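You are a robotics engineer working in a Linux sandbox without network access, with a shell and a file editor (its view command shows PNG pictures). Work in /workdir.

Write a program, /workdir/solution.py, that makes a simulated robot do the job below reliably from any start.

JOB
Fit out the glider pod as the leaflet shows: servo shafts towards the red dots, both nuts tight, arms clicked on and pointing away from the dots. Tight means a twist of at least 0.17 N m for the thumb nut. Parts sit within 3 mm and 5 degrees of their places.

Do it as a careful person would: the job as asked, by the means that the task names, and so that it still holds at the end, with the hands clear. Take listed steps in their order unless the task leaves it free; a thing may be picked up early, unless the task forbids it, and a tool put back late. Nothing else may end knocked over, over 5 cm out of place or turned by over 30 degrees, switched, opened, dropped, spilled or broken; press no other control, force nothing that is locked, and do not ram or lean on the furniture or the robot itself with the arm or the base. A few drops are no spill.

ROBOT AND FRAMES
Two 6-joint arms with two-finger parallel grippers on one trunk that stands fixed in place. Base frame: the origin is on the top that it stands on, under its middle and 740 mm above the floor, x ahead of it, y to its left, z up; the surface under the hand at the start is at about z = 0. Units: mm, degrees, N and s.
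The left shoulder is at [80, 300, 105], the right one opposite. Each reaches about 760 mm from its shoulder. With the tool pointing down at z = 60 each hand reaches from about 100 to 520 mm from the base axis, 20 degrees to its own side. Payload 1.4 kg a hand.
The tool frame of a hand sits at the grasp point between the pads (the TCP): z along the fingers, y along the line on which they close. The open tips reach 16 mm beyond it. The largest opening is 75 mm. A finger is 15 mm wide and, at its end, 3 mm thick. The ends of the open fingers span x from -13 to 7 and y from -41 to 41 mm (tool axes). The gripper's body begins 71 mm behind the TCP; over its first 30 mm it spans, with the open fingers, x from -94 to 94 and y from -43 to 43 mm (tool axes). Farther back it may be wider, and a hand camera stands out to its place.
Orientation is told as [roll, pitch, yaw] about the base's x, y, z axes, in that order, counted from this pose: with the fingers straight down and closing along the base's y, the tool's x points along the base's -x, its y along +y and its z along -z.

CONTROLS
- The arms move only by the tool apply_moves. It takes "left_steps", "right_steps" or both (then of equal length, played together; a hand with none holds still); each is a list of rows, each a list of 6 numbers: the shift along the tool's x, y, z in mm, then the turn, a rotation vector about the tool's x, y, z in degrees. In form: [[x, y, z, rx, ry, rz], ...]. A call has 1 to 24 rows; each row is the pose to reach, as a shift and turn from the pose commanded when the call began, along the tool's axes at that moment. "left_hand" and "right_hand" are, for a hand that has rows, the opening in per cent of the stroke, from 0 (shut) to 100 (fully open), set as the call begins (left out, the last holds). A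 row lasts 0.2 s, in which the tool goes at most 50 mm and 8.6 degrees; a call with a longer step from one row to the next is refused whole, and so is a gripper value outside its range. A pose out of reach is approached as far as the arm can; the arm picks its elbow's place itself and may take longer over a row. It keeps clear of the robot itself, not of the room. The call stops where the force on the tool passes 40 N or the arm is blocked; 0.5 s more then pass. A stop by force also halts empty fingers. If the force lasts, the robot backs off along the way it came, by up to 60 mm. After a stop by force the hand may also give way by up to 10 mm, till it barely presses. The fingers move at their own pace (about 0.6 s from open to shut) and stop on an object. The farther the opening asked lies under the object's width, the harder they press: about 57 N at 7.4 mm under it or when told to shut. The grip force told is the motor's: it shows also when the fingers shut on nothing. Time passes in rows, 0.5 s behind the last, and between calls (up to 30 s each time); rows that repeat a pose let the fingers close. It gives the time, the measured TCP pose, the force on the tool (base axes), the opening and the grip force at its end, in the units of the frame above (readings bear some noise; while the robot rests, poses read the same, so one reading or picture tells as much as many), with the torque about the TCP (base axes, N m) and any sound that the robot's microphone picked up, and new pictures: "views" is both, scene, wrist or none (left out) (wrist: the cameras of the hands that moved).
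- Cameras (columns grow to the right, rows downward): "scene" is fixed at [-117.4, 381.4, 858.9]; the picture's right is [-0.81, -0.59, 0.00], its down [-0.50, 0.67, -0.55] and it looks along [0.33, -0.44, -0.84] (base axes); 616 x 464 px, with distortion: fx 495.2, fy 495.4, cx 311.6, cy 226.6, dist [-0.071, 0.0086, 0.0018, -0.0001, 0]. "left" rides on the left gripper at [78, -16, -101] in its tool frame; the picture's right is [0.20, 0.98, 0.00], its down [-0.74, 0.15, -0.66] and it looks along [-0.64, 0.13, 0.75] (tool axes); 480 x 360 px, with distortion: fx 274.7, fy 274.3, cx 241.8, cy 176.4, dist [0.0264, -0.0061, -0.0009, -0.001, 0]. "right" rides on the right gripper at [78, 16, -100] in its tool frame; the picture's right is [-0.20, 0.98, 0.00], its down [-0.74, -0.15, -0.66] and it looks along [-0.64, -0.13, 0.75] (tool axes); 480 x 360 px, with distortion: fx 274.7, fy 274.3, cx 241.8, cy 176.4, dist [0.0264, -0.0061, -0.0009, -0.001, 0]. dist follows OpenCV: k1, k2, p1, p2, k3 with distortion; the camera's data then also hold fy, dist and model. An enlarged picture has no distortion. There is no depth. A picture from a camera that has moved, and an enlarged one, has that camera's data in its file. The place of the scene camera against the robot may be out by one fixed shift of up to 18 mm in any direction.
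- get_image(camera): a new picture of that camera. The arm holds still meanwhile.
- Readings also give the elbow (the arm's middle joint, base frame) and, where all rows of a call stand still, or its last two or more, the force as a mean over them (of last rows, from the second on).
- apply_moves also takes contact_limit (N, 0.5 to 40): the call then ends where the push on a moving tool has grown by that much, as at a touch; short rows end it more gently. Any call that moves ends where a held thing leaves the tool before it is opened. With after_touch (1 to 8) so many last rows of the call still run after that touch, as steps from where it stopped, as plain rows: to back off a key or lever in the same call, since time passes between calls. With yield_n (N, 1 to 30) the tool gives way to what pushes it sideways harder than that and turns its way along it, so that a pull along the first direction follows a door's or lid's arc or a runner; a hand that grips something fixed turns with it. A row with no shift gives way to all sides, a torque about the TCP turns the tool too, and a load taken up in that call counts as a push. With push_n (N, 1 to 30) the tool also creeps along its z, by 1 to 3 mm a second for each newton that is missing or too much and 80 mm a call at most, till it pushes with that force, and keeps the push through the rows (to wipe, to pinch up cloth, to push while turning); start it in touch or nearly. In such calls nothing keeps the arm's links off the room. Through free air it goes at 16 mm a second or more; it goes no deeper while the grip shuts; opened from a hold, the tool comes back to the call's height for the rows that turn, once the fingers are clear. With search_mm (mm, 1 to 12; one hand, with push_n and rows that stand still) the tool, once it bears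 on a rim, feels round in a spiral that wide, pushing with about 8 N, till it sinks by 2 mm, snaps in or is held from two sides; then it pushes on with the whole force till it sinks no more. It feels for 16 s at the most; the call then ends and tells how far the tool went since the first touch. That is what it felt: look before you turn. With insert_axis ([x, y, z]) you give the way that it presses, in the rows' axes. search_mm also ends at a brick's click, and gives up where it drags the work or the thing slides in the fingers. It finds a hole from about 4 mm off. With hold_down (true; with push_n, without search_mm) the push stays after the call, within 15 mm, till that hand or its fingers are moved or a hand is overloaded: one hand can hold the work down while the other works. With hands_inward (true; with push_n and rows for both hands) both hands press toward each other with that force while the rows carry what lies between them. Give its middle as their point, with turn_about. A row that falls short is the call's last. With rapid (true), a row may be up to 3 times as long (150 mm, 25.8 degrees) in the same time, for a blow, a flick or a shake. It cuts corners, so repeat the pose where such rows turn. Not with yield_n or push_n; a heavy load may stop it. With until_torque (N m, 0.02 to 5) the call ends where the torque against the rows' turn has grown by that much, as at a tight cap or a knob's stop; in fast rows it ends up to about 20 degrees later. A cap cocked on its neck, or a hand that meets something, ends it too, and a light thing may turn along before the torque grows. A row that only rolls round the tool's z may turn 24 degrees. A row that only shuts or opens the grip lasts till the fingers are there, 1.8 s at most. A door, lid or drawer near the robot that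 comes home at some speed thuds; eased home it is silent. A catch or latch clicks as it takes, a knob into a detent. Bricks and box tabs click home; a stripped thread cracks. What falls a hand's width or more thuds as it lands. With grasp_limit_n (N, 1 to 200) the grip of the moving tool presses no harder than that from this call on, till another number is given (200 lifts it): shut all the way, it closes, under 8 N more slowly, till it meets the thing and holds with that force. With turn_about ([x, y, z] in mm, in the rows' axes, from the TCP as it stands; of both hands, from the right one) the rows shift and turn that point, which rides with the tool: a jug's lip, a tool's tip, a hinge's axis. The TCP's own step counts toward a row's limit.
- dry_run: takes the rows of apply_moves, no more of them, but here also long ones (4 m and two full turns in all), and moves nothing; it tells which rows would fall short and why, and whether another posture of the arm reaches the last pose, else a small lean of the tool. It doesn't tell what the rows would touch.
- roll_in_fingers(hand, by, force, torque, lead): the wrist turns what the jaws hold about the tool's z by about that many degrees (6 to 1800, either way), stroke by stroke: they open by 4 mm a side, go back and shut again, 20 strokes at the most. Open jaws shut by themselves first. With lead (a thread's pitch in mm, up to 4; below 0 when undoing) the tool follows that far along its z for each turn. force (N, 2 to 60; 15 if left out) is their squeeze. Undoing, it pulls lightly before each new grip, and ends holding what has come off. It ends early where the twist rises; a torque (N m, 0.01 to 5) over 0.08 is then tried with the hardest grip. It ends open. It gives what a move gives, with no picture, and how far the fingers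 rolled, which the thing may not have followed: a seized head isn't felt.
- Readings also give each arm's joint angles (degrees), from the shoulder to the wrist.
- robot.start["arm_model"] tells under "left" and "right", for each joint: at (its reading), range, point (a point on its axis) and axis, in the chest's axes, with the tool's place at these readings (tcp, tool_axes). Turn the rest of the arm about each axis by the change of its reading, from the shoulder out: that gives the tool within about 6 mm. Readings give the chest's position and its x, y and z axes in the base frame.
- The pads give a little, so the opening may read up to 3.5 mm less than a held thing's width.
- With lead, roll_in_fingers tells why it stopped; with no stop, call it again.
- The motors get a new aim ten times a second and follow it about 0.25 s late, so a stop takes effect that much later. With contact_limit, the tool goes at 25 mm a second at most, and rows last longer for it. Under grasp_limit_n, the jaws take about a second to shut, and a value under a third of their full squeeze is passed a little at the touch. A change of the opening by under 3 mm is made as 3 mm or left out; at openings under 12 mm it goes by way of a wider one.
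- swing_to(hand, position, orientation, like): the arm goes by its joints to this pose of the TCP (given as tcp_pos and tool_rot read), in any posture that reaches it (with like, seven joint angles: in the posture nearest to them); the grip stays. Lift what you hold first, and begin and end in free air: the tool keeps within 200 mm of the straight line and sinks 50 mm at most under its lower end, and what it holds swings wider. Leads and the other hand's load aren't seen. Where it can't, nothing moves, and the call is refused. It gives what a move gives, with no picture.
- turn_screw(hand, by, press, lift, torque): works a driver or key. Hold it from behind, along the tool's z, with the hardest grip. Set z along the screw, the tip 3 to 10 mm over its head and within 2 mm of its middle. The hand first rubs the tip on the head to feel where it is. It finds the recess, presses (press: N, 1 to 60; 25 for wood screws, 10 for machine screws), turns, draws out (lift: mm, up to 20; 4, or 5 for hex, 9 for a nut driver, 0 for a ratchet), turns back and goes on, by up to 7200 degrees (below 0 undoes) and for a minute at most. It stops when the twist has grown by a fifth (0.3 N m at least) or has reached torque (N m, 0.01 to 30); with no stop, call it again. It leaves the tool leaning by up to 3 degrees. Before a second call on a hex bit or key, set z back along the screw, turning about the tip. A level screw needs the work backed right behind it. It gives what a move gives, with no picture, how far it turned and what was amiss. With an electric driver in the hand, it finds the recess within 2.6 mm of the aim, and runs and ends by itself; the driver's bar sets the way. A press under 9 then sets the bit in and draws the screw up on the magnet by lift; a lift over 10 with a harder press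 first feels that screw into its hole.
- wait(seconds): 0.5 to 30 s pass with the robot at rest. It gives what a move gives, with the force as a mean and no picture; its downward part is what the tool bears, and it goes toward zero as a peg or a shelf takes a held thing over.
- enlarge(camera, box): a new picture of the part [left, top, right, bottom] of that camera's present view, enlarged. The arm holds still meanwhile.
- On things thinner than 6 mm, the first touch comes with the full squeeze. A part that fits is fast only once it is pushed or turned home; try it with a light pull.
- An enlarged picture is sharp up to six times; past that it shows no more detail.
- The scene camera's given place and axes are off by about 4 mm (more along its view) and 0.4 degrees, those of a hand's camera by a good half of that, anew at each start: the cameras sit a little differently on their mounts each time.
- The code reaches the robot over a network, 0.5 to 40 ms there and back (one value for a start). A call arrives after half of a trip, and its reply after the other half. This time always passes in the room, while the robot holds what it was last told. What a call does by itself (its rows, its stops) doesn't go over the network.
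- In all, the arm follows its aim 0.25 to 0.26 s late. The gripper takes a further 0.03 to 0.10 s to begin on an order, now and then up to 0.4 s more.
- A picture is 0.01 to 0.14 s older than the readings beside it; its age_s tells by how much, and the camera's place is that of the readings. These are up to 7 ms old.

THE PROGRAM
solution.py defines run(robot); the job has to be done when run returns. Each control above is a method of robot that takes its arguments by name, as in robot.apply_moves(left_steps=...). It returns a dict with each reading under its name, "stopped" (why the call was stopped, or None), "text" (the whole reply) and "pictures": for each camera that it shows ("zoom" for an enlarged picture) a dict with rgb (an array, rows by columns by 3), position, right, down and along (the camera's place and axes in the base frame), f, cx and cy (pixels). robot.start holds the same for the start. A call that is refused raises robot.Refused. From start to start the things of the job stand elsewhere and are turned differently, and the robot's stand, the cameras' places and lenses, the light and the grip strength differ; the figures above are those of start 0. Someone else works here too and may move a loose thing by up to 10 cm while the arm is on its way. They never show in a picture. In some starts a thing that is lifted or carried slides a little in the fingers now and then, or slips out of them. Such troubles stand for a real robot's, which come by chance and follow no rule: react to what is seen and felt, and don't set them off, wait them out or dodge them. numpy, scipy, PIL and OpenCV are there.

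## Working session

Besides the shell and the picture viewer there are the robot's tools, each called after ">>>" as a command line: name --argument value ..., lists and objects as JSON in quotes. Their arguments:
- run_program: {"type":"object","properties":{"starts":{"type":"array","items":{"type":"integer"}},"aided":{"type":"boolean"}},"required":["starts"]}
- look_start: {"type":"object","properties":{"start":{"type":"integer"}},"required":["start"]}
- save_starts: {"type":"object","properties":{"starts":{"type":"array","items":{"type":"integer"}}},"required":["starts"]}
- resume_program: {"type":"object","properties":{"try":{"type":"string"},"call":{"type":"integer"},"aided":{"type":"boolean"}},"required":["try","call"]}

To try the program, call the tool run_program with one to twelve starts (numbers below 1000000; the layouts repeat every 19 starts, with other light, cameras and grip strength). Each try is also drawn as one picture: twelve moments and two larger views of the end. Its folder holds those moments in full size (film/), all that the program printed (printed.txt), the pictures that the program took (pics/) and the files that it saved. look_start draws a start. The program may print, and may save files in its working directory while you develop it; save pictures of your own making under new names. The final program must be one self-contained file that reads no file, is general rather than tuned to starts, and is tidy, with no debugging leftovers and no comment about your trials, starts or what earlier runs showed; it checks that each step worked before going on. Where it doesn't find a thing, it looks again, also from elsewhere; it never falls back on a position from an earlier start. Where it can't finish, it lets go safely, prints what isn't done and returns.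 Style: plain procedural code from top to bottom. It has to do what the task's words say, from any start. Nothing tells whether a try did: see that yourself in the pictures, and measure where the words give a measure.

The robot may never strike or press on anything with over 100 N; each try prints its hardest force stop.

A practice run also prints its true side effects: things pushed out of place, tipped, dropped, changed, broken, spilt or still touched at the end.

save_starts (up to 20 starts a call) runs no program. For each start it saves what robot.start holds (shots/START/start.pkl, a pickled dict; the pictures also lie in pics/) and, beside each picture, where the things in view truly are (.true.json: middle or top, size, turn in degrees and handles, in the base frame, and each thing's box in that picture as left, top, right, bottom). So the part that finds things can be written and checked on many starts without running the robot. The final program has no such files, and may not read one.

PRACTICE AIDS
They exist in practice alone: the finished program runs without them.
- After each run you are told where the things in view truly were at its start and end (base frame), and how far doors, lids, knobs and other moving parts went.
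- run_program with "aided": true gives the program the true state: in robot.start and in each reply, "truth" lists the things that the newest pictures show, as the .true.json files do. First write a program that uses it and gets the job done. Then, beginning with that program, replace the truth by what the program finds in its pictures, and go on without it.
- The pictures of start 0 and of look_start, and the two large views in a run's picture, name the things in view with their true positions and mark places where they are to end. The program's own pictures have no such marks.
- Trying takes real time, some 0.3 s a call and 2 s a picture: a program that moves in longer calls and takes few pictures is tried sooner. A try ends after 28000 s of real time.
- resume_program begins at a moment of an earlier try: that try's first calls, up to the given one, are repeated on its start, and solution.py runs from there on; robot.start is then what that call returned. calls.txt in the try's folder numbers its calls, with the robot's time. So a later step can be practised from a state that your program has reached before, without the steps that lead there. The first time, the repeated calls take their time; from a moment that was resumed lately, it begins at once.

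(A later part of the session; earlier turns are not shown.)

```bash
cd /workdir && cat src/a_base.py src/d_motion.py
```

```text
"""Fits out the glider pod: servos, clamp frame, thumb nuts, servo arms and battery.

Poses are 4 x 4 matrices in the base frame (mm). A hand has a read pose, which the motors report,
and a true pose, which is worked out from what its camera sees of the pod.
"""
from types import SimpleNamespace

import cv2
import numpy as np
from scipy.ndimage import maximum_filter1d
from scipy.optimize import least_squares
from scipy.spatial.transform import Rotation

inv, norm = np.linalg.inv, np.linalg.norm


# ---------------------------------------------------------------- poses

def shifted(x=0.0, y=0.0, z=0.0, rx=0.0, ry=0.0, rz=0.0):
    """The pose of a shift and a rotation vector in degrees."""
    pose = np.eye(4)
    pose[:3, :3] = cv2.Rodrigues(np.radians([rx, ry, rz]))[0]
    pose[:3, 3] = x, y, z
    return pose


def as_step(pose):
    """The six numbers that shifted() turns into this pose."""
    return np.r_[pose[:3, 3], Rotation.from_matrix(pose[:3, :3]).as_rotvec(degrees=True)]


def turned_about(point, turn):
    pose = shifted(0, 0, 0, *turn)
    pose[:3, 3] = point - pose[:3, :3] @ point
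    return pose


def carried(pose, points):
    return np.asarray(points, float) @ pose[:3, :3].T + pose[:3, 3]


def yaw_of(pose):
    return np.degrees(np.arctan2(pose[1, 0], pose[0, 0]))


def tilt_of(pose):
    return np.degrees(np.arccos(min(1.0, abs(pose[2, 2]))))


def levelled(pose):
    return shifted(*pose[:3, 3], rz=yaw_of(pose))


def raised(pose, height):
    return shifted(z=height) @ pose


def apart(one, other):
    """The level distance between two poses."""
    return norm(one[:2, 3] - other[:2, 3])


def wrapped(angle):
    return (angle + 180) % 360 - 180


DOWN = shifted(ry=180)   # the tool with its fingers down and its camera looking along +x


# ---------------------------------------------------------------- the arms' kinematics

CAMERA_PLACE = {"left": (78.3, -15.8, -100.7), "right": (78.3, 15.8, -100.7)}
# Spread of the errors: six joint offsets, four joints' sag, the base's shift and tilt, the camera's seat.
ERROR_SPREAD = np.r_[3, 1.5, 1.5, 2, 2, 2.5, 0.2, 0.3, 1.0, 1.0, 16, 16, 4, 0.8, 0.8, 1.5, 0.7, 1.0, [0.3] * 3]


def new_hand(start, name):
    model = start["arm_model"][name]
    real = [i for i, axis in enumerate(model["axis"]) if any(axis)]
    chest = np.array(start["chest position"])
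    axes = np.array(model["axis"])[real]
    tool = np.eye(4)
    tool[:3, :3] = Rotation.from_matrix(np.array(model["tool_axes"]).T).as_matrix()
    tool[:3, 3] = chest + model["tcp"]
    hand = SimpleNamespace(
        name=name, side=1 if name == "left" else -1, real=real, tool_at=tool,
        at=np.array(model["at"])[real], limits=np.array(model["range"])[real],
        points=np.array(model["point"])[real] + chest, axes=axes / norm(axes, axis=1)[:, None],
        errors=np.zeros(len(ERROR_SPREAD)), sightings=[], patch=np.eye(4), held=None)
    take_readings(hand, start)
    hand.mount = inv(hand.read) @ stated_camera(start["pictures"][name])
    hand.mount[:3, 3] = CAMERA_PLACE[name]
    return hand


def take_readings(hand, reply):
    hand.read = shifted(*reply[hand.name + "_tcp_pos"])
    hand.read[:3, :3] = Rotation.from_euler("xyz", reply[hand.name + "_tool_rot"], degrees=True).as_matrix()
    hand.read = hand.read @ DOWN
    hand.joints = np.array(reply[hand.name + "_joint angles"])[hand.real]
    hand.width = reply[hand.name + "_gripper_width"]
    if hand.held:
        hand.held.pose = true_tool(hand) @ hand.held.in_hand


def stated_camera(picture):
    pose = shifted(*picture["position"])
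    pose[:3, :3] = Rotation.from_matrix(np.c_[picture["right"], picture["down"], picture["along"]]).as_matrix()
    return pose


def chain(hand, joints):
    """The tool's pose at these joint angles, and a point on each joint's axis and its direction."""
    pose, points, axes = np.eye(4), [], []
    for point, axis, angle in zip(hand.points, hand.axes, joints - hand.at):
        points.append(pose[:3, :3] @ point + pose[:3, 3])
        axes.append(pose[:3, :3] @ axis)
        pose = pose @ turned_about(point, axis * angle)
    return pose @ hand.tool_at, np.array(points), np.array(axes)


def arm_error(posture, errors):
    """What takes a read pose to the true one in this posture, as chain() gives it."""
    tool, points, axes = posture
    weight_at = carried(tool, (-35, 0, -120))
    loads = np.cross(weight_at - points, (0, 0, -0.012))
    angles = errors[:6] + np.r_[0, errors[6:10], 0] * (loads * axes).sum(1)
    pose = shifted(*errors[10:13]) @ turned_about(points[0], (*errors[13:15], 0))
    for point, axis, angle in zip(points, axes, angles):
        pose = pose @ turned_about(point, axis * angle)
    return pose


def true_pose(hand, posture, read):
    return hand.patch @ arm_error(posture, hand.errors) @ read @ shifted(*hand.errors[15:])


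def true_tool(hand):
    return true_pose(hand, chain(hand, hand.joints), hand.read)


def bearing(hand, point):
    """The direction from the arm's base to a point, in degrees."""
    return np.degrees(np.arctan2(point[1] - hand.points[0, 1], point[0] - hand.points[0, 0]))


def solve(hand, pose, margin=3.0):
    """The joint angles that bring the true tool to this pose, or None where they come within the margin of a limit."""
    azimuth = bearing(hand, carried(pose, (-44, 0, 0)))
    roll = wrapped(yaw_of(pose @ DOWN) - azimuth)
    if abs(roll) > 150:
        return None
    joints = np.array([azimuth * hand.axes[0, 2], 25, 85, 60, 90, roll * hand.axes[5, 2]])
    for _ in range(10):
        tool, points, axes = posture = chain(hand, joints)
        now = true_pose(hand, posture, tool)
        miss = np.r_[pose[:3, 3] - now[:3, 3], np.degrees(cv2.Rodrigues(pose[:3, :3] @ now[:3, :3].T)[0][:, 0])]
        if abs(miss).max() < 0.1:
            inside = (joints > hand.limits[:, 0] + margin) & (joints < hand.limits[:, 1] - margin)
            return joints if inside.all() and 30 < joints[2] < 150 and 25 < joints[4] < 155 else None
        slopes = np.r_[np.radians(np.cross(axes, now[:3, 3] - points)).T, axes.T]
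        step = np.linalg.lstsq(slopes, miss, rcond=None)[0]
        joints = joints + step * min(1, 30 / abs(step).max())
    return None


def calibrate(hand):
    """Fits the arm's errors to all places where its camera was found to be."""
    def misses(errors):
        rows = [errors / ERROR_SPREAD]
        for posture, read, seen in hand.sightings:
            miss = as_step(inv(seen) @ arm_error(posture, errors) @ read @ shifted(*errors[15:]))
            rows.append(miss / (0.5, 0.5, 0.5, 0.2, 0.2, 0.15))
        return np.concatenate(rows)
    hand.errors = least_squares(misses, hand.errors, loss="soft_l1", f_scale=2.0, max_nfev=8).x
    hand.patch = np.eye(4)


# ---------------------------------------------------------------- moving

CLEAR_HEIGHT = 98   # over everything on the table but the leaflet
FIXTURES = [solid((-50, 50), (-50, 50), (0, 100)), solid((-25, 25), (-25, 25), (0, 900)),
            solid((0, 110), (250, 350), (0, 110)), solid((0, 110), (-350, -250), (0, 110))]
BODY = np.array([(x, y, -71) for x in np.linspace(-94, 6, 5) for y in (-43, 0, 43)]   # the gripper, its camera and the wrist
                + [(x, y, z) for x, z in ((30, -105), (60, -100), (84, -93), (100, -108), (-130, -140)) for y in (-30, 0, 30)])
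CELL, MAP_CORNER, MAP_SHAPE = 4.0, np.array([-40.0, -640.0]), (200, 320)
LEVELS = np.arange(0, 90, 10)
BOX = np.array([(x, y, z) for x in (-1, 0, 1) for y in (-1, 1) for z in (-1, 1)])


class Unfinished(Exception):
    """The job can't be carried on."""


def cells_of(points):
    return np.round((np.asarray(points)[..., :2] - MAP_CORNER) / CELL).astype(np.int32)


def on_map(grid, points):
    cells = np.clip(cells_of(points), 0, np.array(MAP_SHAPE) - 1)
    return grid[cells[..., 0], cells[..., 1]]


def footprint(pose, half):
    """The cells of the map under a solid."""
    corners = cv2.convexHull(np.ascontiguousarray(cells_of(carried(pose, BOX * half))[:, ::-1]))
    return cv2.fillConvexPoly(np.zeros(MAP_SHAPE, np.uint8), corners, 1) > 0


def widened(grid, margin):
    return cv2.dilate(grid, cv2.getStructuringElement(cv2.MORPH_ELLIPSE, (2 * round(margin / CELL) + 1,) * 2))


def solids_of(things):
    return [one for thing in things if thing.state != "doubtful" for one in solids_at(thing.kind, thing.pose)]


def hand_points(width, held=None):
    """Points all over the gripper and what it holds, in the tool frame."""
    corners = np.vstack([finger_sections(width, side)[:-1] for side in (-1, 1)])
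    points = [BODY, corners.reshape(-1, 3), (corners[:, :2] + corners[:, 2:]).reshape(-1, 3) / 2]
    if held:
        points += [carried(pose, BOX * half) for pose, half in solids_at(held.kind, held.in_hand)]
    return np.vstack(points)


def clearance(job, points, apart_from=None):
    """How far the nearest of these points is from the things, the robot's fixed parts and the leaning leaflet."""
    least = on_map(job.leaflet_distance, points - 0.45 * points[:, 2:] * (1, 0, 0)).min()
    for pose, half in FIXTURES + solids_of(t for t in job.things if t is not apart_from and t.state != "held"):
        beyond = abs(carried(inv(pose), points)) - half
        least = min(least, (norm(np.maximum(beyond, 0), axis=1) + np.minimum(beyond.max(1), 0)).min())
    return least


def act(job, hand, rows, opening=None, **options):
    """One call of apply_moves; the opening is in mm."""
    if opening is not None:
        options[hand.name + "_hand"] = float(np.clip(opening / 0.75, 0, 100))
    options[hand.name + "_steps"] = [[float(value) for value in row] for row in rows]
    reply = job.robot.apply_moves(**options)
    take_readings(hand, reply)
    job.heard += [line for line in reply["text"].splitlines() if line.strip().startswith("heard")]
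    return reply


def stand(job, hand, rows, opening=None, **options):
    return act(job, hand, np.zeros((rows, 6)), opening, **options)


def trace(job, hand, corners, pace, opening=None, **options):
    """Goes from the first of these poses, where it is, through the others, at most so many mm a row. Tells whether it got to their end."""
    poses = corners[:1]
    for corner in corners[1:]:
        last, step = poses[-1], as_step(inv(poses[-1]) @ corner)
        count = int(max(norm(step[:3]) / pace, norm(step[3:]) / 7.2)) + 1
        poses += [last @ shifted(*step * (k + 1) / count) for k in range(count)]
    for first in range(0, len(poses) - 1, 24):
        rows = [as_step(inv(poses[first]) @ pose) for pose in poses[first + 1:first + 25]]
        if act(job, hand, rows, opening, **options)["stopped"]:
            return False
    return True


def glide(job, hand, target, pace=12, **options):
    """Takes the true tool straight to a near pose."""
    return trace(job, hand, [true_tool(hand), target], pace, **options)


def rise(job, hand, height, pace=6):
    """Takes the tool straight up, or with a height below 0 down."""
    return glide(job, hand, raised(true_tool(hand), height), pace)


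def follow(job, hand, path, opening=None, pace=48, **options):
    """Goes through joint angles row by row."""
    return trace(job, hand, [chain(hand, joints)[0] for joints in [hand.joints] + path], pace, opening, **options)


def passable(job, hand, path):
    """Asks the robot, which keeps its arms off itself and off each other, whether it would go through these joint angles."""
    picked = [path[k] for k in np.unique(np.linspace(0, len(path) - 1, 24).round().astype(int))]
    rows = [as_step(inv(chain(hand, hand.joints)[0]) @ chain(hand, joints)[0]).tolist() for joints in picked]
    return "fall short" not in job.robot.dry_run(**{hand.name + "_steps": rows})["text"]


def lifted(hand, pose, height=CLEAR_HEIGHT):
    """The joint angles over a pose with hand and load above a height.

    The tool leans out where the wrist needs it, and fingers that point at the arm's base are drawn back from it.
    """
    outward = shifted(rz=bearing(hand, pose[:3, 3]))[:3, 0]
    points, way = hand_points(hand.width, hand.held), outward * max(0, -pose[:3, 2] @ outward) + (0, 0, 1)
    for lean in range(0, 60, 5):
        leaned = turned_about(carried(pose, (0, 0, 35)), lean * np.cross(outward, (0, 0, 1))) @ pose
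        joints = solve(hand, shifted(*way * max(0, height - carried(leaned, points)[:, 2].min())) @ leaned, 1.5)
        if joints is not None:
            return joints
    return None


def posed(hand, joints):
    posture = chain(hand, joints)
    return true_pose(hand, posture, posture[0])


def between(hand, start, end):
    """Joint angles row by row from one posture to another, with a soft start and end."""
    poses = [chain(hand, start + (end - start) * share)[0] for share in np.linspace(0, 1, 7)]
    steps = np.array([as_step(inv(a) @ b) for a, b in zip(poses, poses[1:])])
    count = int(6 * max(norm(steps[:, :3], axis=1).max() / 34, norm(steps[:, 3:], axis=1).max() / 6.2)) + 1
    shares = np.linspace(0, 1, count + 1)[1:]
    return [start + (end - start) * (share - 0.04 * np.sin(2 * np.pi * share)) for share in shares]


def route(job, hand, end):
    """Joint angles row by row: those that lead up, and those that lead across by the freest way and down to the end."""
    points, best = hand_points(75, hand.held), None
    for height, drawn_in in ((0, False), (0, True), (25, False), (25, True)):
        ends = [lifted(hand, posed(hand, joints), CLEAR_HEIGHT + height) for joints in (hand.joints, end)]
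        if ends[1] is None:
            continue
        if ends[0] is None:   # at the edge of its range, the arm is lifted from the shoulder
            ends[0] = hand.joints - (0, 18, 0, 0, 0, 0)
        if drawn_in:
            ends[1:1] = [np.r_[joints[0], 0, 100, 70, 90, joints[5]] for joints in ends]
        across = [joints for a, b in zip(ends, ends[1:]) for joints in between(hand, a, b)]
        room = min(clearance(job, carried(posed(hand, joints), points)) for joints in across)
        if best is None or room > best[0] + 3:
            best = room, between(hand, hand.joints, ends[0]), across + between(hand, ends[-1], end)
        if room > 12:
            break
    if best is None:
        raise Unfinished("the %s arm finds no way" % hand.name)
    return best[1:]


def terrain(job):
    """The least height at which a load passes each place."""
    heights = job.heights
    for pose, half in FIXTURES + solids_of(thing for thing in job.things if thing.state != "held"):
        heights = np.maximum(heights, footprint(pose, half) * carried(pose, BOX * half)[:, 2].max())
    return widened(heights, 12) + 14


def tracks(hand, heights, start, end):
    """Level tracks from one place to another, each by way of a third; short ones over the bare table come first."""
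    price, found = 0.2 + np.clip((widened(heights, 16) - 20) / 45, 0, 1), []
    for turn in range(-40, 101, 5):
        for radius in range(200, 501, 30):
            corners = np.array([start, carried(shifted(*hand.points[0], rz=-hand.side * turn), (radius, 0, 0))[:2], end])
            lengths = np.r_[0, np.cumsum(norm(np.diff(corners, axis=0), axis=1))]
            along = np.linspace(0, lengths[-1], int(lengths[-1] / 14) + 2)
            track = np.array([np.interp(along, lengths, values) for values in corners.T]).T
            found.append((on_map(price, track).mean() * lengths[-1], track))
    return [track for _, track in sorted(found, key=lambda one: one[0])]


def low_route(job, hand, end):
    """Joint angles row by row that take a load to the end as low as may be, where a fall would do no harm; or None."""
    heights, points = terrain(job), hand_points(hand.width, hand.held)
    ranked = tracks(hand, heights, true_tool(hand)[:2, 3], posed(hand, end)[:2, 3])
    for track in (ranked[k] for k in (0, 2, 5, 10, 20, 40)):
        poses = [posed(hand, joints) for joints in np.linspace(hand.joints, end, len(track))]
        poses = [shifted(*place, rz=bearing(hand, place) - bearing(hand, pose[:3, 3])) @ shifted(*-pose[:3, 3]) @ pose
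                 for pose, place in zip(poses, track)]
        needs = [(on_map(heights, there) - there[:, 2]).max() for there in (carried(pose, points) for pose in poses)]
        path = [lifted(hand, raised(pose, need), 0) for pose, need in zip(poses, maximum_filter1d(needs, 3))] + [end]
        if all(joints is not None and clearance(job, carried(posed(hand, joints), points)) > 6 for joints in path[:-1]):
            if passable(job, hand, path):
                return path
    return None


def travel(job, hand, end, opening=None):
    """Takes the arm to these joint angles; the fingers move once they are clear. Tells whether it got there."""
    if end is None:
        return False
    low = hand.held and low_route(job, hand, end)
    if low:
        return follow(job, hand, low, pace=24)
    up, onward = route(job, hand, end)
    if opening is None or len(up) < 2 and abs(up[0] - hand.joints).max() < 1:
        return follow(job, hand, up + onward, opening)
    return follow(job, hand, up) and follow(job, hand, onward, opening)


def station(hand, inward, radius, height, roll):
    """The joint angles with the fingers down, by their bearing from the arm's base and their roll, both counted inward."""
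    wrist = shifted(*hand.points[0][:2], height, rz=-hand.side * inward) @ shifted(radius + 44, rz=-hand.side * roll)
    return lifted(hand, wrist @ shifted(-44) @ DOWN)


def park(job, hand):
    end = station(hand, -25, 190, 145, 0)
    if end is not None and abs(hand.joints - end).max() > 8:
        travel(job, hand, end)


def park_other(job, hand):
    park(job, job.hands[hand is job.hands[0]])
```

```bash
cd /workdir && cat src/g_fit.py src/h_main.py src/x_dev.py src/x_exp.py
```

```text
# ---------------------------------------------------------------- fitting the parts

PITCH, TIGHT = 0.8, 0.3   # of the thumb nuts, in mm and N m
# How far over its place a part stands when the fingers have brought it in, how far at most, and the push that gets it there.
ENTERED = {"servo": (1.8, 6, 10), "frame": (1.8, 5, 10), "nut": (6.5, 7.5, 6), "arm": (2.2, 2.2, 8), "battery": (2, 6, 10)}


def line_up(job, hand, pose):
    """Brings the held thing down to a pose close over the pod, by sight of both. Tells whether it could see them."""
    located, thing = False, hand.held
    stops = [shifted(z=height) for height in (8, 4, 2, 0, 0, 0)]
    if thing.kind == "frame":   # it hides the pod, which is therefore looked at from beside
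        stops.insert(0, shifted(-55, 0, 10))
    for stop in stops:
        glide(job, hand, stop @ pose @ inv(thing.in_hand), 8)
        views = look(job, hand, middle_of(thing), 45)
        if not find_held(hand, views):
            return False
        located |= relocate(job, views)
        miss = as_step(inv(pose) @ thing.pose)
        if stop[2, 3] < 4 and norm(miss[:2]) < 0.6 and abs(miss[3:]).max() < 0.6:
            break
    return located


def height_over(way):
    return way.thing.pose[2, 3] - way.pose[2, 3]


def push(job, hand, force, **options):
    """Presses straight down with this force."""
    return stand(job, hand, 8, push_n=force, insert_axis=(-true_tool(hand)[2, :3]).tolist(), **options)


def ease_off(job, hand):
    """Takes the push off what the tool bears on."""
    for _ in range(6):
        force = stand(job, hand, 2)[hand.name + "_ft_force"][2]
        if force < 3:
            break
        rise(job, hand, force, 4)


def snapped(job):
    return any("snap" in sound or "click" in sound for sound in job.heard)


def click_on(job, hand):
    """Pushes the arm onto its shaft, ever harder, till it snaps. Tells whether it did."""
    for force in (14, 20, 26, 32):
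        if not snapped(job):
            push(job, hand, force)
    ease_off(job, hand)
    return snapped(job)


def enter(job, way):
    """Lowers the part into its place, feeling for it where it keeps landing on a rim. Tells whether it went in."""
    hand, kind = way.hand, way.thing.kind
    snug, slack, force = ENTERED[kind]
    for attempt in range(5):
        if not holding(hand, way.grip) or not line_up(job, hand, raised(way.pose, DEPTHS[kind] + 2)):
            return False
        job.heard = []
        rise(job, hand, snug - 5.5 - height_over(way), 2.5)
        if height_over(way) > snug:
            push(job, hand, force)
        if height_over(way) > slack and attempt:
            push(job, hand, force, search_mm=4)
        ease_off(job, hand)
        if snapped(job) and kind == "arm" or height_over(way) < slack and (kind != "arm" or click_on(job, hand)):
            return holding(hand, way.grip)
        rise(job, hand, DEPTHS[kind] + 12 - height_over(way), 4)
    return False


def roll_range(hand, tool):
    """How far the tool can roll from this pose, backward and forward."""
    limits = []
    for step in (-5, 5):
        angle = 0
        while abs(angle) < 80 and solve(hand, tool @ shifted(rz=angle + step), 3) is not None:
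            angle += step
        limits.append(angle)
    return limits


def roll_of(hand, tool):
    return yaw_of(inv(tool) @ true_tool(hand))


def roll_to(job, hand, tool, angle, **options):
    """Rolls about the axis of this pose to an angle from it. Tells whether it got there."""
    start = roll_of(hand, tool)
    angles = np.linspace(start, angle, int(abs(angle - start) / 7) + 2)[1:]
    path = [solve(hand, tool @ shifted(rz=one), 0) for one in angles]
    return follow(job, hand, [joints for joints in path if joints is not None], **options)


def twist(job, hand, turn):
    """Rolls the tool by a few degrees. Gives the torque against it."""
    return act(job, hand, [(0, 0, 0, 0, 0, turn)] * 4)[hand.name + "_moment"][2]


def screw_down(job, way):
    """Turns the nut that the hand holds on its stud, stroke by stroke. Tells whether it got tight."""
    hand, height = way.hand, height_over(way)
    back, forth = roll_range(hand, raised(way.pose, height / 2) @ way.grip.pose)
    hand.held, way.thing.state, idle = None, "loose", []
    for _ in range(3600 // (forth - back) + 2):
        tool = raised(way.pose, height) @ way.grip.pose
        start = roll_of(hand, tool)
        free = roll_to(job, hand, raised(tool, -1), forth, until_torque=0.15)
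        if free:
            idle.append(twist(job, hand, 1))
        while not free and roll_of(hand, tool) < forth and holding(hand, way.grip):
            if twist(job, hand, 3) > np.median(idle or [0.1]) + TIGHT:
                return True
        height = max(0, height - PITCH * (roll_of(hand, tool) - start) / 360)
        stand(job, hand, 1, way.grip.width + 10)
        roll_to(job, hand, tool, back)
        glide(job, hand, tool @ shifted(rz=back))
        stand(job, hand, 1, 0)
        if not holding(hand, way.grip):
            break
    return False


def in_place(job, hand, thing, goal):
    """Looks how a part lies on the pod, if need be from several sides. Tells whether that is as it should."""
    play, tilt = 1.5 if thing.kind == "battery" else 0.1, 0.1 if thing.kind in FLAT else 2
    tool = true_tool(hand)
    for turn in (0, 25, -25):
        if turn and not travel(job, hand, lifted(hand, tool @ shifted(rz=turn))):
            continue
        thing.pose = goal
        views = look(job, hand, carried(goal, (0, 0, HEIGHTS[thing.kind])), 45)
        relocate(job, views)
        one = fit(views, OUTLINES[thing.kind], goal, (play, play, 3, tilt, tilt, 3), 3, solids_of(job.things))
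        thing.pose, miss = one.pose, as_step(inv(goal) @ one.pose)
        if one.share > KNOWN[thing.kind] - 0.05 and norm(miss[:2]) < 2.8 and abs(miss[2]) < 2.2 and abs(miss[3:]).max() < 4:
            return True
    return False


def tighten_again(job, way):
    """Takes hold of a nut on its stud anew and turns it on. Tells whether it is tight and in its place."""
    thing, hand, tool = way.thing, way.hand, way.pose @ way.grip.pose
    if not hover(job, hand, tool, way.grip) or not come_near(job, hand, raised(tool, 5), way.grip):
        return False
    relocate(job, look(job, hand, middle_of(thing), 45))
    thing.pose = raised(way.pose, np.clip(height_over(way), 0, 6))
    if not grasp(job, hand, thing.pose @ way.grip.pose, way.grip):
        return False
    tight = screw_down(job, way)
    let_go(job, hand, way.grip)
    return in_place(job, hand, thing, way.pose) and tight


def install(job, way):
    """Takes the held part to the pod and makes it fast. Tells whether it is in its place."""
    thing, hand = way.thing, way.hand
    over = lifted(hand, raised(way.pose, DEPTHS[thing.kind] + 14) @ inv(thing.in_hand), 0)
    if not travel(job, hand, over) or not enter(job, way):
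        return False
    fast = thing.kind != "nut" or screw_down(job, way)
    let_go(job, hand, way.grip)
    if in_place(job, hand, thing, way.pose) and fast:
        return True
    return thing.kind == "nut" and (tighten_again(job, way) or tighten_again(job, way))


# ---------------------------------------------------------------- the job

def choose(job, kind, goal):
    """The best way to bring a loose part of this kind to the goal; where there is none, it looks around anew."""
    for turned in (6, -10, 14, None):
        loose = [thing for thing in job.things if thing.kind == kind and thing.state == "loose"]
        doubtful = [thing for thing in job.things if thing.kind == kind and thing.state == "doubtful"]
        for things in ([thing for thing in loose if apart(thing.pose, goal) < 20], loose, doubtful):
            ways = [way for way in (plan(job, thing, goal) for thing in things) if way]
            if ways:
                return min(ways, key=lambda way: way.cost)
        if turned is not None:
            for hand in job.hands:
                views = survey(job, hand, turned)
                map_table(job, views)
                search(job, hand, kind, views)
    raise Unfinished("no %s is to be found within reach" % kind)


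def empty_hand(job, way):
    """Sets down what is still in the fingers, or forgets what has left them."""
    thing, hand = way.thing, way.hand
    for _ in range(2):
        if hand.held and hand.width > SHUT:
            put_down(job, way, way.origin)
    if hand.held and hand.width > SHUT:
        raise Unfinished("the %s can't be set down" % thing.kind)
    if hand.held:
        forget(job, thing)
        hand.held = None


def fit_part(job, kind, goal):
    """Brings one part to its place, by stops on the table where it needs another grip. Gives the way that did it."""
    job.tried = []
    for _ in range(14):
        way = job.way = choose(job, kind, goal)
        if not pick(job, way):
            job.tried.append((way.hand.name, way.grip.turn, way.grip.lean))
        elif way.final and install(job, way):
            way.thing.state = "fitted"
            return way
        elif way.final:
            job.tried.append((way.hand.name, way.grip.turn, way.grip.lean))
        elif put_down(job, way, way.pose):
            continue
        empty_hand(job, way)
        look_around(job, way.hand, way.thing)
    raise Unfinished("the %s doesn't go into its place" % kind)


def fit_out(job):
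    """Takes the leaflet's steps in their order."""
    nuts = []
    for kind, goal in goals(job.pod.pose):
        way = fit_part(job, kind, goal)
        if kind == "nut":
            nuts.append(way)
        if kind == "nut" and len(nuts) == len(STUDS):   # the frame settles under the second nut, which may slacken the first
            if not tighten_again(job, nuts[0]) and not tighten_again(job, nuts[0]):
                raise Unfinished("the first nut doesn't stay tight")
            nuts[0].thing.state = "fitted"


def new_job(robot):
    return SimpleNamespace(
        robot=robot, hands=[new_hand(robot.start, name) for name in ("left", "right")], things=[], heard=[], tried=[], way=None,
        shown=np.zeros((len(LEVELS), *MAP_SHAPE), bool), clear=np.zeros((len(LEVELS), *MAP_SHAPE), bool),
        bright=np.zeros(MAP_SHAPE, bool), leaflet_distance=np.full(MAP_SHAPE, 500.0))


def run(robot):
    job = new_job(robot)
    try:
        take_stock(job)
        fit_out(job)
        print("The pod is fitted out.")
    except (Unfinished, robot.Refused) as trouble:
        fitted = [thing.kind for thing in job.things if thing.state == "fitted"]
        missing = ["%s (%d)" % (kind, count - fitted.count(kind)) for kind, count in COUNTS.items() if fitted.count(kind) < count]
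        print("Stopped: %s. Not fitted: %s." % (trouble, ", ".join(missing)))
    for hand in job.hands:
        try:
            if hand.held:
                empty_hand(job, job.way)
            park(job, hand)
        except (Unfinished, robot.Refused) as trouble:
            print("The %s hand stays where it is: %s." % (hand.name, trouble))


import pickle,time,sys,os
np.set_printoptions(precision=2,suppress=True,linewidth=200)
VIEWS=[];NCALL=[0];LAST={};FITS=[]
def say(*a): print(*[('%.2f'%x if isinstance(x,float) else x) for x in a],file=LOG,flush=True)
LOG=open('log.txt','w')
class Spy:
    def __init__(s,r): s.r=r;s.start=r.start;s.Refused=r.Refused
    def __getattr__(s,n):
        def f(**k):
            NCALL[0]+=1;rep=getattr(s.r,n)(**k)
            if 'truth' in rep and rep['truth']: LAST['truth']=rep['truth']
            if 't' in rep: LAST['reply']={a:b for a,b in rep.items() if a!='pictures'}
            extra=[l for l in rep['text'].split('\n') if not l.strip().startswith(('t:','left_','right_','chest','left joints allow','right joints allow','stops so far')) and l.strip()] if 't' in rep else []
            if rep.get('stopped') or extra: say('  #%d'%NCALL[0],n,'STOP' if rep.get('stopped') else '',rep.get('stopped') or '',' | '.join(extra)[:500])
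            return rep
        return f
_look=look
def look(*a,**k):
    v=_look(*a,**k);VIEWS.append([SimpleNamespace(**{**vars(x),'rgb':None,'channels':None,'hand':x.hand.name,'hidden':cv2.imencode('.png',x.hidden.astype(np.uint8))[1]}) for x in v])
    for x in v: x.index=len(VIEWS)-1
    return v
_fit=fit
def fit(views,outline,guess,spread,reach,solids=(),pivot=np.eye(4)):
    f=_fit(views,outline,guess,spread,reach,solids,pivot);who=sys._getframe(1).f_code.co_name
    if who not in('<listcomp>','spot','<genexpr>'):
        say('    v%d'%views[0].index,who,'sh',float(f.share),f.hits,as_step(inv(guess@pivot)@f.pose@pivot))
        FITS.append(dict(view=views[0].index,who=who,cams=[v.camera for v in views],outline=outline,guess=guess,spread=spread,reach=reach,solids=list(solids),pivot=pivot,pose=f.pose))
    return f
def dump(job):
    r=job.robot;job.robot=None;pickle.dump((VIEWS,FITS,job),open('views.pkl','wb'));job.robot=r
def checkpoint(job,*more):
    r=job.robot;job.robot=None;pickle.dump((job,more),open('ck_%d.pkl'%NCALL[0],'wb'));job.robot=r;say('CK',NCALL[0])
def restore(robot,run,call):
    job,more=pickle.load(open('/workdir/runs/%s/ck_%d.pkl'%(run,call),'rb'));job.robot=Spy(robot);NCALL[0]=call
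    if 'left_tcp_pos' in robot.start: [take_readings(h,robot.start) for h in job.hands]
    return (job,*more)
def state(hand,tag='',goal=None):
    r=LAST['reply'];h=hand.name
    say('  #%d'%NCALL[0],tag,'' if goal is None else as_step(inv(goal)@true_tool(hand)@(hand.held.in_hand if hand.held else np.eye(4))),'F',np.array(r[h+'_ft_force']),'M',np.array(r[h+'_moment']),'w',r[h+'_gripper_width'],r[h+'_grasp_force'],'t',r['t'])
def truth(name):
    for t in LAST.get('truth',[]):
        if name in t['name']: say('     truth',t['name'],t['centre'],t['yaw'],t['tilt'],t['foot_top_z'])
def spy(name,after):
    f=globals()[name]
    def g(*a,**k):
        r=f(*a,**k);after(r,*a,**k);return r
    globals()[name]=g
spy('twist',lambda r,job,hand,turn: say('    twist',turn,r,hand.width))
spy('choose',lambda w,job,kind,goal: say('WAY #%d'%NCALL[0],kind,w.hand.name,w.grip.width,w.grip.lean,w.final,w.thing.pose[:3,3],float(yaw_of(w.thing.pose)),'' if not w.thing.lie else 'TURN' if abs(w.pose[2,:3]-w.thing.pose[2,:3]).max()>0.01 else 'MOVE'))
spy('pick',lambda r,job,w: state(w.hand,'pick %s'%r))
spy('line_up',lambda r,job,h,p: state(h,'lined %s'%r,p))
spy('push',lambda r,job,h,f,**k: state(h,'push %s %s'%(f,k or ''),LAST['goal']))
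spy('enter',lambda r,job,w: state(w.hand,'enter %s'%r,w.pose))
spy('screw_down',lambda r,job,w: say('  screw',r))
spy('click_on',lambda r,job,h: state(h,'click %s'%r,LAST['goal']))
spy('tighten_again',lambda r,job,w: say('  again',r))
_stand=stand
def stand(job,hand,rows,opening=None,**k):
    z=true_tool(hand)[2,3];r=_stand(job,hand,rows,opening,**k);fr=sys._getframe(1)
    if fr.f_code.co_name=='grasp' and opening==0: say('    shut dz',float(z-fr.f_locals['tool'][2,3]),as_step(inv(fr.f_locals['tool'])@true_tool(hand))[:3],hand.width)
    return r
spy('come_near',lambda r,job,h,tool,g: state(h,'near %s %s'%(r,h.joints),raised(tool,g.over)))
_glide=glide
def glide(job,hand,target,*a,**k):
    r=_glide(job,hand,target,*a,**k)
    if sys._getframe(1).f_code.co_name=='grasp' and norm(true_tool(hand)[:3,3]-target[:3,3])>3: state(hand,'  off %s'%hand.joints,target)
    return r
spy('in_place',lambda r,job,h,t,g: say('  in_place',r,as_step(inv(g)@t.pose)))
spy('survey',lambda r,job,h,*a: say('  survey',h.name))
spy('take_stock',lambda r,job: (say('stock',[(t.kind+'?'*(t.state=='doubtful'),*np.round(t.pose[:2,3]).astype(int).tolist()) for t in job.things]),checkpoint(job)))
spy('fit_part',lambda r,job,k,g: (job.__dict__.setdefault('done',[]).append(r),checkpoint(job)))
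_install=install
def install(job,way): LAST['goal']=way.pose;return _install(job,way)
_new_job=new_job
def new_job(robot):
    if RESUME:
        job=restore(robot,*RESUME)[0];job.heard=[]
    else: job=_new_job(Spy(robot))
    LAST['job']=job;return job
_take_stock=take_stock
def take_stock(job):
    if not RESUME: _take_stock(job)
_fit_part=fit_part
def fit_part(job,kind,goal):
    for w in getattr(job,'done',[]):
        if w.thing.kind==kind and apart(w.pose,goal)<15: return w
    return _fit_part(job,kind,goal)
_tighten_again=tighten_again
def tighten_again(job,way): return any(w.thing.kind=='arm' for w in getattr(job,'done',[])) or _tighten_again(job,way)
_run=run
def run(robot):
    try: _run(robot)
    except Exception:
        import traceback;say(traceback.format_exc());print('CRASH',traceback.format_exc()[-300:])
    finally: dump(LAST['job']);say('END',NCALL[0])

spy('low_route',lambda p,job,h,end: say('  low', None if p is None else ' '.join('%d'%carried(posed(h,j),hand_points(h.width,h.held))[:,2].min() for j in p)))
spy('look_around',lambda r,job,h,p: (say('  around',[(t.kind+'?'*(t.state=='doubtful')+'~'*bool(t.lie),*np.round(t.pose[:3,3]).astype(int).tolist()) for t in job.things if t.state!='fitted']),checkpoint(job)))

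_passable=passable
def passable(job,hand,path):
    r=_passable(job,hand,path)
    if not r and sys._getframe(1).f_code.co_name=='low_route': say('  impassable')
    return r
def lie_text(one): return '%s sh %.2f at %s'%('up' if one.lie is None else tuple(int(x) for x in one.lie.turn),one.share,one.pose[:3,3].round())
_lie_at=lie_at
def lie_at(views,kind,point):
    one=_lie_at(views,kind,point);LAST['lie']=lie_text(one);say('    lie',sys._getframe(1).f_code.co_name,len(views),kind,LAST['lie']);return one
_find_tumbled=find_tumbled
def find_tumbled(view,thing):
    p=thing.pose;r=_find_tumbled(view,thing);say('    tumbled v%d'%view.index,r,thing.pose[:3,3]-p[:3,3]);return r
spy('put_down',lambda r,job,w,p: state(w.hand,'put %s at %s'%(r,p[:3,3].round())))
```

```bash
cd /workdir && cat src/e_find.py; cat tmp/t2.py tmp/lib0.py tmp/sm.py
```

```text
# ---------------------------------------------------------------- looking

STATIONS = [(0, 270, 150, 0), (-20, 170, 150, -50), (20, 170, 150, -50), (40, 270, 150, -50), (60, 270, 150, 0),
            (70, 170, 150, 100), (20, 170, 150, 50), (-20, 170, 150, 100)]


def look(job, hand, point=None, half=40):
    """The view of the hand's camera and, with a point, the part within half mm of it enlarged."""
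    take_readings(hand, job.robot.wait(seconds=0.5))
    tool = true_tool(hand)
    views = [new_view(job.robot.get_image(camera=hand.name)["pictures"][hand.name], tool @ hand.mount)]
    if point is not None:
        seen = carried(inv(views[0].camera), point)
        size = np.clip(half * views[0].fx / max(seen[2], 50), 30, 150) * np.array([4 / 3, 1])
        middle = np.clip(pixels(views[0], seen), size, np.array(views[0].rgb.shape[1::-1]) - 1 - size)
        box = [int(value) for value in (*(middle - size), *(middle + size))]
        views.append(new_view(job.robot.enlarge(camera=hand.name, box=box)["pictures"]["zoom"], views[0].camera))
    for view in views:
        view.hidden = covered_by_hand(view, tool, hand.width)
        view.hand, view.posture, view.read = hand, chain(hand, hand.joints), hand.read
    return views


def find_mount(job, hand):
    """Finds where the camera sits on the gripper from the open fingers in its pictures."""
    views = []
    for inward, radius, height, roll in STATIONS[:3]:
        travel(job, hand, station(hand, inward, radius, height, roll), opening=75)
        views += look(job, hand, carried(true_tool(hand), (0, 0, 0)), 45)
    for view in views:
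        view.camera, view.hidden = hand.mount, None
    fingers = fit(views, finger_outline(hand.width), np.eye(4), (4, 4, 5, 0.3, 0.3, 0.3), 7)
    if fingers.share < 0.4:
        raise Unfinished("the %s camera doesn't show the fingers" % hand.name)
    hand.mount = inv(fingers.pose) @ hand.mount


def survey(job, hand, turned=0):
    """Views of the table from all stations."""
    views = []
    park_other(job, hand)
    for inward, radius, height, roll in STATIONS:
        if travel(job, hand, station(hand, inward + turned, radius, height, roll), opening=4):
            views += look(job, hand)
    park(job, hand)
    return views


# ---------------------------------------------------------------- the pod as the arms' common measure

def new_thing(kind, pose, state, lie=None):
    """A thing that is doubtful, loose, held or fitted."""
    return SimpleNamespace(kind=kind, pose=pose, state=state, lie=lie, score=0, in_hand=None)


def forget(job, thing):
    job.things = [other for other in job.things if other is not thing]


def landmarks(job):
    """The outline of the pod with all that is fitted to it."""
    rows = []
    for thing in job.things:
        if thing.state == "fitted":
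            part, place = OUTLINES[thing.kind].copy(), inv(job.pod.pose) @ thing.pose
            part[:, 9] += place[2, 3]
            part[:, 0:3] = carried(place, part[:, 0:3])
            part[:, 3:9] = (part[:, 3:9].reshape(-1, 3) @ place[:3, :3].T).reshape(-1, 6)
            rows.append(part)
    return np.vstack(rows)


def note_sighting(job, view, pod_seen):
    """Keeps where the hand was for a view that showed the pod at this pose."""
    tool = job.pod.pose @ inv(pod_seen) @ view.camera @ inv(view.hand.mount)
    view.hand.sightings = view.hand.sightings[-24:] + [(view.posture, view.read, tool)]


def refresh(views):
    """Gives the views the camera poses that the arms' errors, as now known, lead to."""
    for view in views:
        view.camera = true_pose(view.hand, view.posture, view.read) @ view.hand.mount


def relocate(job, views, reach=3.0):
    """Corrects the hand's true pose by where its views show the pod. Tells whether they do."""
    hand = views[0].hand
    pod = fit(views, landmarks(job), job.pod.pose, (2, 2, 2, 0.5, 0.5, 0.5), reach, solids_of(job.things),
              inv(job.pod.pose) @ true_tool(hand))
    if pod.share < 0.55 or pod.hits < 60:
        return False
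    note_sighting(job, views[0], pod.pose)
    hand.patch = job.pod.pose @ inv(pod.pose) @ hand.patch
    refresh(views)
    if hand.held:
        hand.held.pose = true_tool(hand) @ hand.held.in_hand
    return True


def pods_in(views):
    """For each view that shows the pod, the view and the pod's pose in it."""
    found = []
    for view in views:
        fits = [one for one in spot(view, "pod", 0, (10, 10, 15, 4, 4, 8)) if one.share > 0.7 and one.hits > 100]
        if fits:
            found.append((view, max(fits, key=lambda one: one.hits).pose))
    return found


def find_pod(job, views):
    found = pods_in(views)
    if not found:
        return False
    first = found[0][1]
    x, y, _, _, _, turn = np.median([as_step(inv(levelled(first)) @ levelled(pose)) for _, pose in found], 0)
    job.pod = new_thing("pod", shifted(*first[:2, 3], rz=yaw_of(first)) @ shifted(x, y, rz=turn), "fitted")
    job.things.append(job.pod)
    for view, pose in found:
        note_sighting(job, view, pose)
    return True


def measure_arm(job, hand):
    """Shows the pod to the hand's camera in several postures and works out the arm's errors from that."""
    views = []
    calibrate(hand)
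    for along, roll, lean in ((60, -55, 0), (-40, -90, 0), (0, -20, 20), (-60, 15, 0), (40, 55, 0), (80, 90, 15), (0, 30, 0)):
        point = carried(job.pod.pose, (0, along * hand.side, 128))
        azimuth = bearing(hand, point)
        pose = shifted(*point, rz=azimuth) @ shifted(ry=-lean) @ shifted(rz=-hand.side * roll) @ DOWN
        if travel(job, hand, lifted(hand, pose, 110), opening=75):
            views += look(job, hand)
            for view, seen in pods_in(views[-1:]):
                if apart(seen, job.pod.pose) < 40:
                    note_sighting(job, view, seen)
                    calibrate(hand)
    if len(hand.sightings) < 3:
        raise Unfinished("the %s camera doesn't find the pod" % hand.name)
    park(job, hand)
    return views


# ---------------------------------------------------------------- the loose things and the room between them

# The share of its outline that must show: to be sure of a thing from afar, and to know it again from near.
SURE = {"servo": 0.66, "frame": 0.75, "battery": 0.88, "nut": 0.68, "arm": 0.85}
KNOWN = {"servo": 0.54, "frame": 0.62, "battery": 0.75, "nut": 0.5, "arm": 0.64}
RESTS = {"frame": 16, "arm": 16}   # the height of the holders that these wait on


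def set_heights(job, heights):
    job.heights, job.wide_heights = heights, widened(heights, 8)
    job.free_distance = CELL * cv2.distanceTransform((heights == 0).astype(np.uint8), cv2.DIST_L2, 3)


def strike_off(job, thing):
    """Takes a thing off the map, leaving what it rested on."""
    under = np.any([footprint(pose, half + 12) for pose, half in solids_at(thing.kind, thing.pose)], 0)
    set_heights(job, np.where(under, np.minimum(job.heights, thing.pose[2, 3] * (thing.pose[2, 3] > 9)), job.heights))


def map_table(job, views):
    """Maps how high things stand on the table, which is where no view sees through to it, and where the leaflet is."""
    cells = np.indices(MAP_SHAPE).transpose(1, 2, 0) * CELL + MAP_CORNER
    for view in views:
        rgb = cv2.GaussianBlur(view.rgb, (0, 0), 1.0)
        table = cv2.erode(table_colour(rgb).astype(np.uint8), np.ones((7, 7), np.uint8))
        for k, level in enumerate(LEVELS):
            seen = carried(inv(view.camera), np.dstack([cells, np.full(MAP_SHAPE, level)]))
            uv = pixels(view, seen).astype(np.float32)
            shown = (seen[..., 2] > 50) & (norm(seen, axis=2) < 600) & in_sight(view, uv)
            job.shown[k] |= shown
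            job.clear[k] |= shown & (cv2.remap(table, uv, None, cv2.INTER_NEAREST) > 0)
            if not level:
                job.bright |= shown & (cv2.remap(rgb, uv, None, cv2.INTER_LINEAR)[..., 0] > 135)
    filled = job.shown & ~job.clear
    filled[3:] = np.logical_and.accumulate(filled[3:])   # nothing floats higher than this
    set_heights(job, np.where(job.shown[0], (filled * (LEVELS[:, None, None] + 5.0)).max(0), LEVELS[-1] + 5))
    strike_off(job, job.pod)   # its solids tell its shape better
    pod_x, pod_y = job.pod.pose[:2, 3]
    sheet = job.bright & filled[0] & (cells[..., 0] > pod_x + 170) & (abs(cells[..., 1] - pod_y) < 300)
    sheet = cv2.morphologyEx(sheet.astype(np.uint8), cv2.MORPH_CLOSE, np.ones((3, 3), np.uint8))
    sheet = cv2.morphologyEx(sheet, cv2.MORPH_OPEN, np.ones((7, 13), np.uint8))
    if sheet.any():
        cv2.fillConvexPoly(sheet, cv2.convexHull(cv2.findNonZero(sheet)), 1)
        job.leaflet_distance = CELL * cv2.distanceTransform(1 - np.maximum.accumulate(sheet), cv2.DIST_L2, 3)


def settled(view, kind, pose):
    """A level pose for a fitted one. The size of a nut or an arm tells its distance poorly: where it is on the table, that counts."""
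    ring = pixels(view, carried(inv(view.camera) @ pose, circle(0, 0, 15, 13, ANY, count=24)[:, :3]))
    ring = ring[in_sight(view, ring)].astype(int)
    if kind == "nut" and table_colour(view.rgb)[ring[:, 1], ring[:, 0]].sum() >= 18 or kind == "arm" and pose[2, 3] < 8:
        sight = carried(pose, (0, 0, 13)) - view.camera[:3, 3]
        pose = shifted(*sight * (np.clip(pose[2, 3], -2, 1) - pose[2, 3]) / sight[2]) @ pose
    return levelled(pose)


def spot_anywhere(job, view, kind):
    """The fits of this kind on its holder and, where the map shows nothing that could bear it, on the table."""
    if kind not in RESTS:
        return spot(view, kind)
    return [one for floor in (RESTS[kind], 0) for one in spot(view, kind, floor)
            if (on_map(job.heights, one.pose[:3, 3]) > 10) == (floor > 0) or kind == "frame" and floor]


def notice(job, views):
    """Adds the loose things that the views show to those known."""
    for view in views:
        for kind in SURE:
            for one in spot_anywhere(job, view, kind):
                if one.share < SURE[kind] - 0.14 or one.hits < 0.45 * len(OUTLINES[kind]):
                    continue
                same = [t for t in job.things if t.kind == kind and apart(t.pose, one.pose) < (32 if t.lie else 16)]
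                if not same:
                    same = [new_thing(kind, one.pose, "doubtful")]
                    job.things += same
                thing, score = same[0], one.hits * one.share / norm(view.camera[:3, 3] - one.pose[:3, 3])
                if thing.state == "doubtful" and one.share > SURE[kind]:
                    thing.state, thing.score = "loose", 0
                if thing.state in ("doubtful", "loose") and score > thing.score:
                    thing.pose, thing.score = settled(view, kind, one.pose), score


def circle_round(job, hand, point, height, opening):
    """The views of a point from three sides."""
    park_other(job, hand)
    views = []
    for roll in (-75, 0, 75):
        end = lifted(hand, shifted(*point[:2], height, rz=bearing(hand, point) + roll) @ shifted(-45) @ DOWN)
        if end is None or clearance(job, carried(posed(hand, end), hand_points(75))) < 12:
            continue
        if passable(job, hand, np.linspace(hand.joints, end, 7)[1:]) and travel(job, hand, end, opening):
            views.append(look(job, hand, point, 55))
    return views


def examine(job, hand, kind, point):
    """Looks closely at what lies at this point, and adds it to the things if it is of this kind."""
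    views = [enlarged for _, enlarged in circle_round(job, hand, point, 110, 75)]
    one = lie_at(views, kind, point) if views else None
    if not one or one.share < (0.55 if one.lie else 0.3) or on_map(job.heights, carried(one.pose, CENTRES[kind])) > 0:
        return
    if not one.lie:   # its outline tells better than its shape which way round it stands
        fits = [fit(views, OUTLINES[kind], guess, (3, 3, 2, 0.05, 0.05, 8), 4, solids_at(kind, guess))
                for guess in (one.pose, one.pose @ shifted(rz=180))]
        one.pose = levelled(max(fits, key=lambda fitted: fitted.hits).pose)
    job.things = [thing for thing in job.things if thing.state != "doubtful" or apart(thing.pose, one.pose) > 25]
    job.things.append(new_thing(kind, one.pose, "loose", one.lie))
    job.things[-1].score = np.inf


def search(job, hand, kind, views):
    """Examines what the views show of this kind's colour and shape where the table was bare, and notices the rest."""
    tried = []
    for view in views if kind in LIES else []:
        for point in blobs(view, kind):
            known = clearance(job, point[None]) < 8 or behind(point[None], view.camera[:3, 3], solids_of(job.things))[0]
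            if known or on_map(job.heights, point) > 0 or any(norm(point - other) < 20 for other in tried):
                continue
            tried.append(point)
            one = lie_at([other for other in views if shows(other, point)][:4] or [view], kind, point)
            if one.share > 0.3:
                examine(job, hand, kind, carried(one.pose, CENTRES[kind]))
    notice(job, views)


def look_around(job, hand, thing):
    """Finds out where and how a thing lies that has got away, or may have tumbled."""
    if thing.lie or thing.kind in LIES and thing.pose[2, 3] < 6:
        forget(job, thing)
        if thing.state == "loose":
            strike_off(job, thing)
    point = thing.pose[:3, 3] * (1, 1, 0)
    search(job, hand, thing.kind, [whole for whole, _ in circle_round(job, hand, point, 135, 4)])


def take_stock(job):
    """Finds the pod, measures both arms against it, and finds the parts."""
    views = []
    for hand in job.hands:
        find_mount(job, hand)
        views += survey(job, hand)
    if not find_pod(job, views):
        views += [view for hand in job.hands for view in survey(job, hand, 12)]
        if not find_pod(job, views):
            raise Unfinished("the pod is not to be seen")
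    for hand in job.hands:
        views += measure_arm(job, hand)
    refresh(views)
    map_table(job, views)
    notice(job, views)
from lib0 import *
import time
job,_=pickle.load(open('/workdir/runs/034_start140/ck_1040.pkl','rb'))
allowed=lambda *a: True
t=[t for t in job.things if t.kind=='servo' and t.lie][0];print(t.pose,t.lie,job.pod.pose[:3,3])
grips=tumbled_grips('servo',t.lie);job.tried=[]
for h in job.hands:
    print(h.name,[(g.width,g.turn,g.lean,round(float(c),1)) for g in grips for c in [pick_cost(job,h,t,t.pose,g)] if c<np.inf])
t0=time.time();w=plan_turn(job,t);print(w and (w.hand.name,w.grip.width,w.grip.lean,w.pose),time.time()-t0)
print(len(free_places(job,t,t.pose[:3,3])), clearance(job,carried(t.pose,[CENTRES['servo']]),t))
h=job.hands[0]
for g in grips:
    if g.lean in (0,25,-25):
        tool=t.pose@g.pose;P=carried(tool,hand_points(g.opening))
        print(g.width,g.turn,g.lean,reaches(h,tool,g.over,2.5),round(clearance(job,P,t),1),round(float(on_map(job.leaflet_distance,P-0.45*P[:,2:]*(1,0,0)).min()),1),tool[:3,3])
print([(x.kind,x.state,x.pose[:3,3].round()) for x in job.things])
im=np.dstack([job.heights*2.5,np.clip(job.leaflet_distance*4,0,255),job.bright*255]).astype(np.uint8)
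cv2.imwrite('a.png',cv2.resize(im[::-1,::-1],None,fx=3,fy=3,interpolation=cv2.INTER_NEAREST))
import glob as _g
exec(''.join(open(f).read() for f in sorted(_g.glob('/workdir/src/[a-h]_*.py'))))
import pickle
from PIL import Image
np.set_printoptions(precision=2,suppress=True,linewidth=200)
from vis import tile
def bright(rgb): return np.clip(255*(rgb/255.)**.75,0,255).astype(np.uint8)
def overlay(view,outline,pose,sc=1,solids=()):
    im=cv2.resize(bright(view.rgb),None,fx=sc,fy=sc,interpolation=cv2.INTER_CUBIC)
    for u in (edge_places(view,visible_part(view,outline,pose,solids),pose)[1]+.5)*sc-.5: cv2.circle(im,(int(u[0]*8),int(u[1]*8)),8,(255,0,255),-1,cv2.LINE_AA,3)
    return im
import functools,os,glob
@functools.lru_cache(4)
def load_run(r):
    d='/workdir/runs/'+r.replace('_','_start');V,F,job=pickle.load(open(d+'/views.pkl','rb'))
    files=sorted((f for f in glob.glob(d+'/pics/*.png') if not os.path.basename(f).startswith('000_')),key=lambda f:int(os.path.basename(f).split('_')[0]))
    flat=[x for vs in V for x in vs]
    for x,f in zip(flat,files[-len(flat):] if len(files)>=len(flat) else files): x.file=f
    return V,F,job
def get_view(r,i,j=-1):
    v=load_run(r)[0][i][j];rgb=(np.array(Image.open(v.file).convert('RGB')) if v.rgb is None else v.rgb).astype(np.float32)
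    return SimpleNamespace(**{**vars(v),'rgb':rgb,'channels':with_yellowness(rgb),'hidden':v.hidden if v.hidden.dtype==bool else cv2.imdecode(v.hidden,0)>0})
# sm.py RUN : one-line-per-event summary of the troubles in each try
import glob,re,sys,os
for d in sorted(glob.glob(f'/workdir/runs/{sys.argv[1]}_start*'),key=lambda s:int(s.split('start')[1])):
    L=open(d+'/log.txt').read().split('\n');out=[];lined=0
    for l in L:
        w=l.split()
        if l.startswith('WAY'): out.append(' |%s%s%s%s%s'%(w[2][0],w[1],w[3][0].upper(),'' if w[5]=='0' else '/'+w[5],'' if w[6]=='True' else ' relay'));lined=0;shut=0
        elif ' lined ' in l:
            lined+=1
            if 'False' in l: out.append('LINE!')
            elif lined>1: out.append('re')
        elif 'shut dz' in l:
            shut+=1
            if shut>1: out.append('g')
        elif re.search('(pick|enter|click|screw|in_place|again) False',l): out.append(re.search('(pick|enter|click|screw|in_place|again) False',l)[1].upper()+'!')
        elif 'STOP' in l and 'torque grew' not in l: out.append('STOP(%s %s)'%(w[0],re.sub(r'.*?hand\): ','',l,count=1)[:48]))
        elif 'leant' in l: out.append('LEANT'+w[0])
        elif 'heard' in l and 'snap' not in l: out.append('H(%s)'%re.search('heard:? (.{0,20})',l)[1])
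        elif 'survey' in l and out: out.append('survey')
    print(d.split('start')[1],open(d+'/printed.txt').read().strip()[-90:].replace('\n',' '),'::',' '.join(out)[:int(sys.argv[2]) if len(sys.argv)>2 else 520])
```

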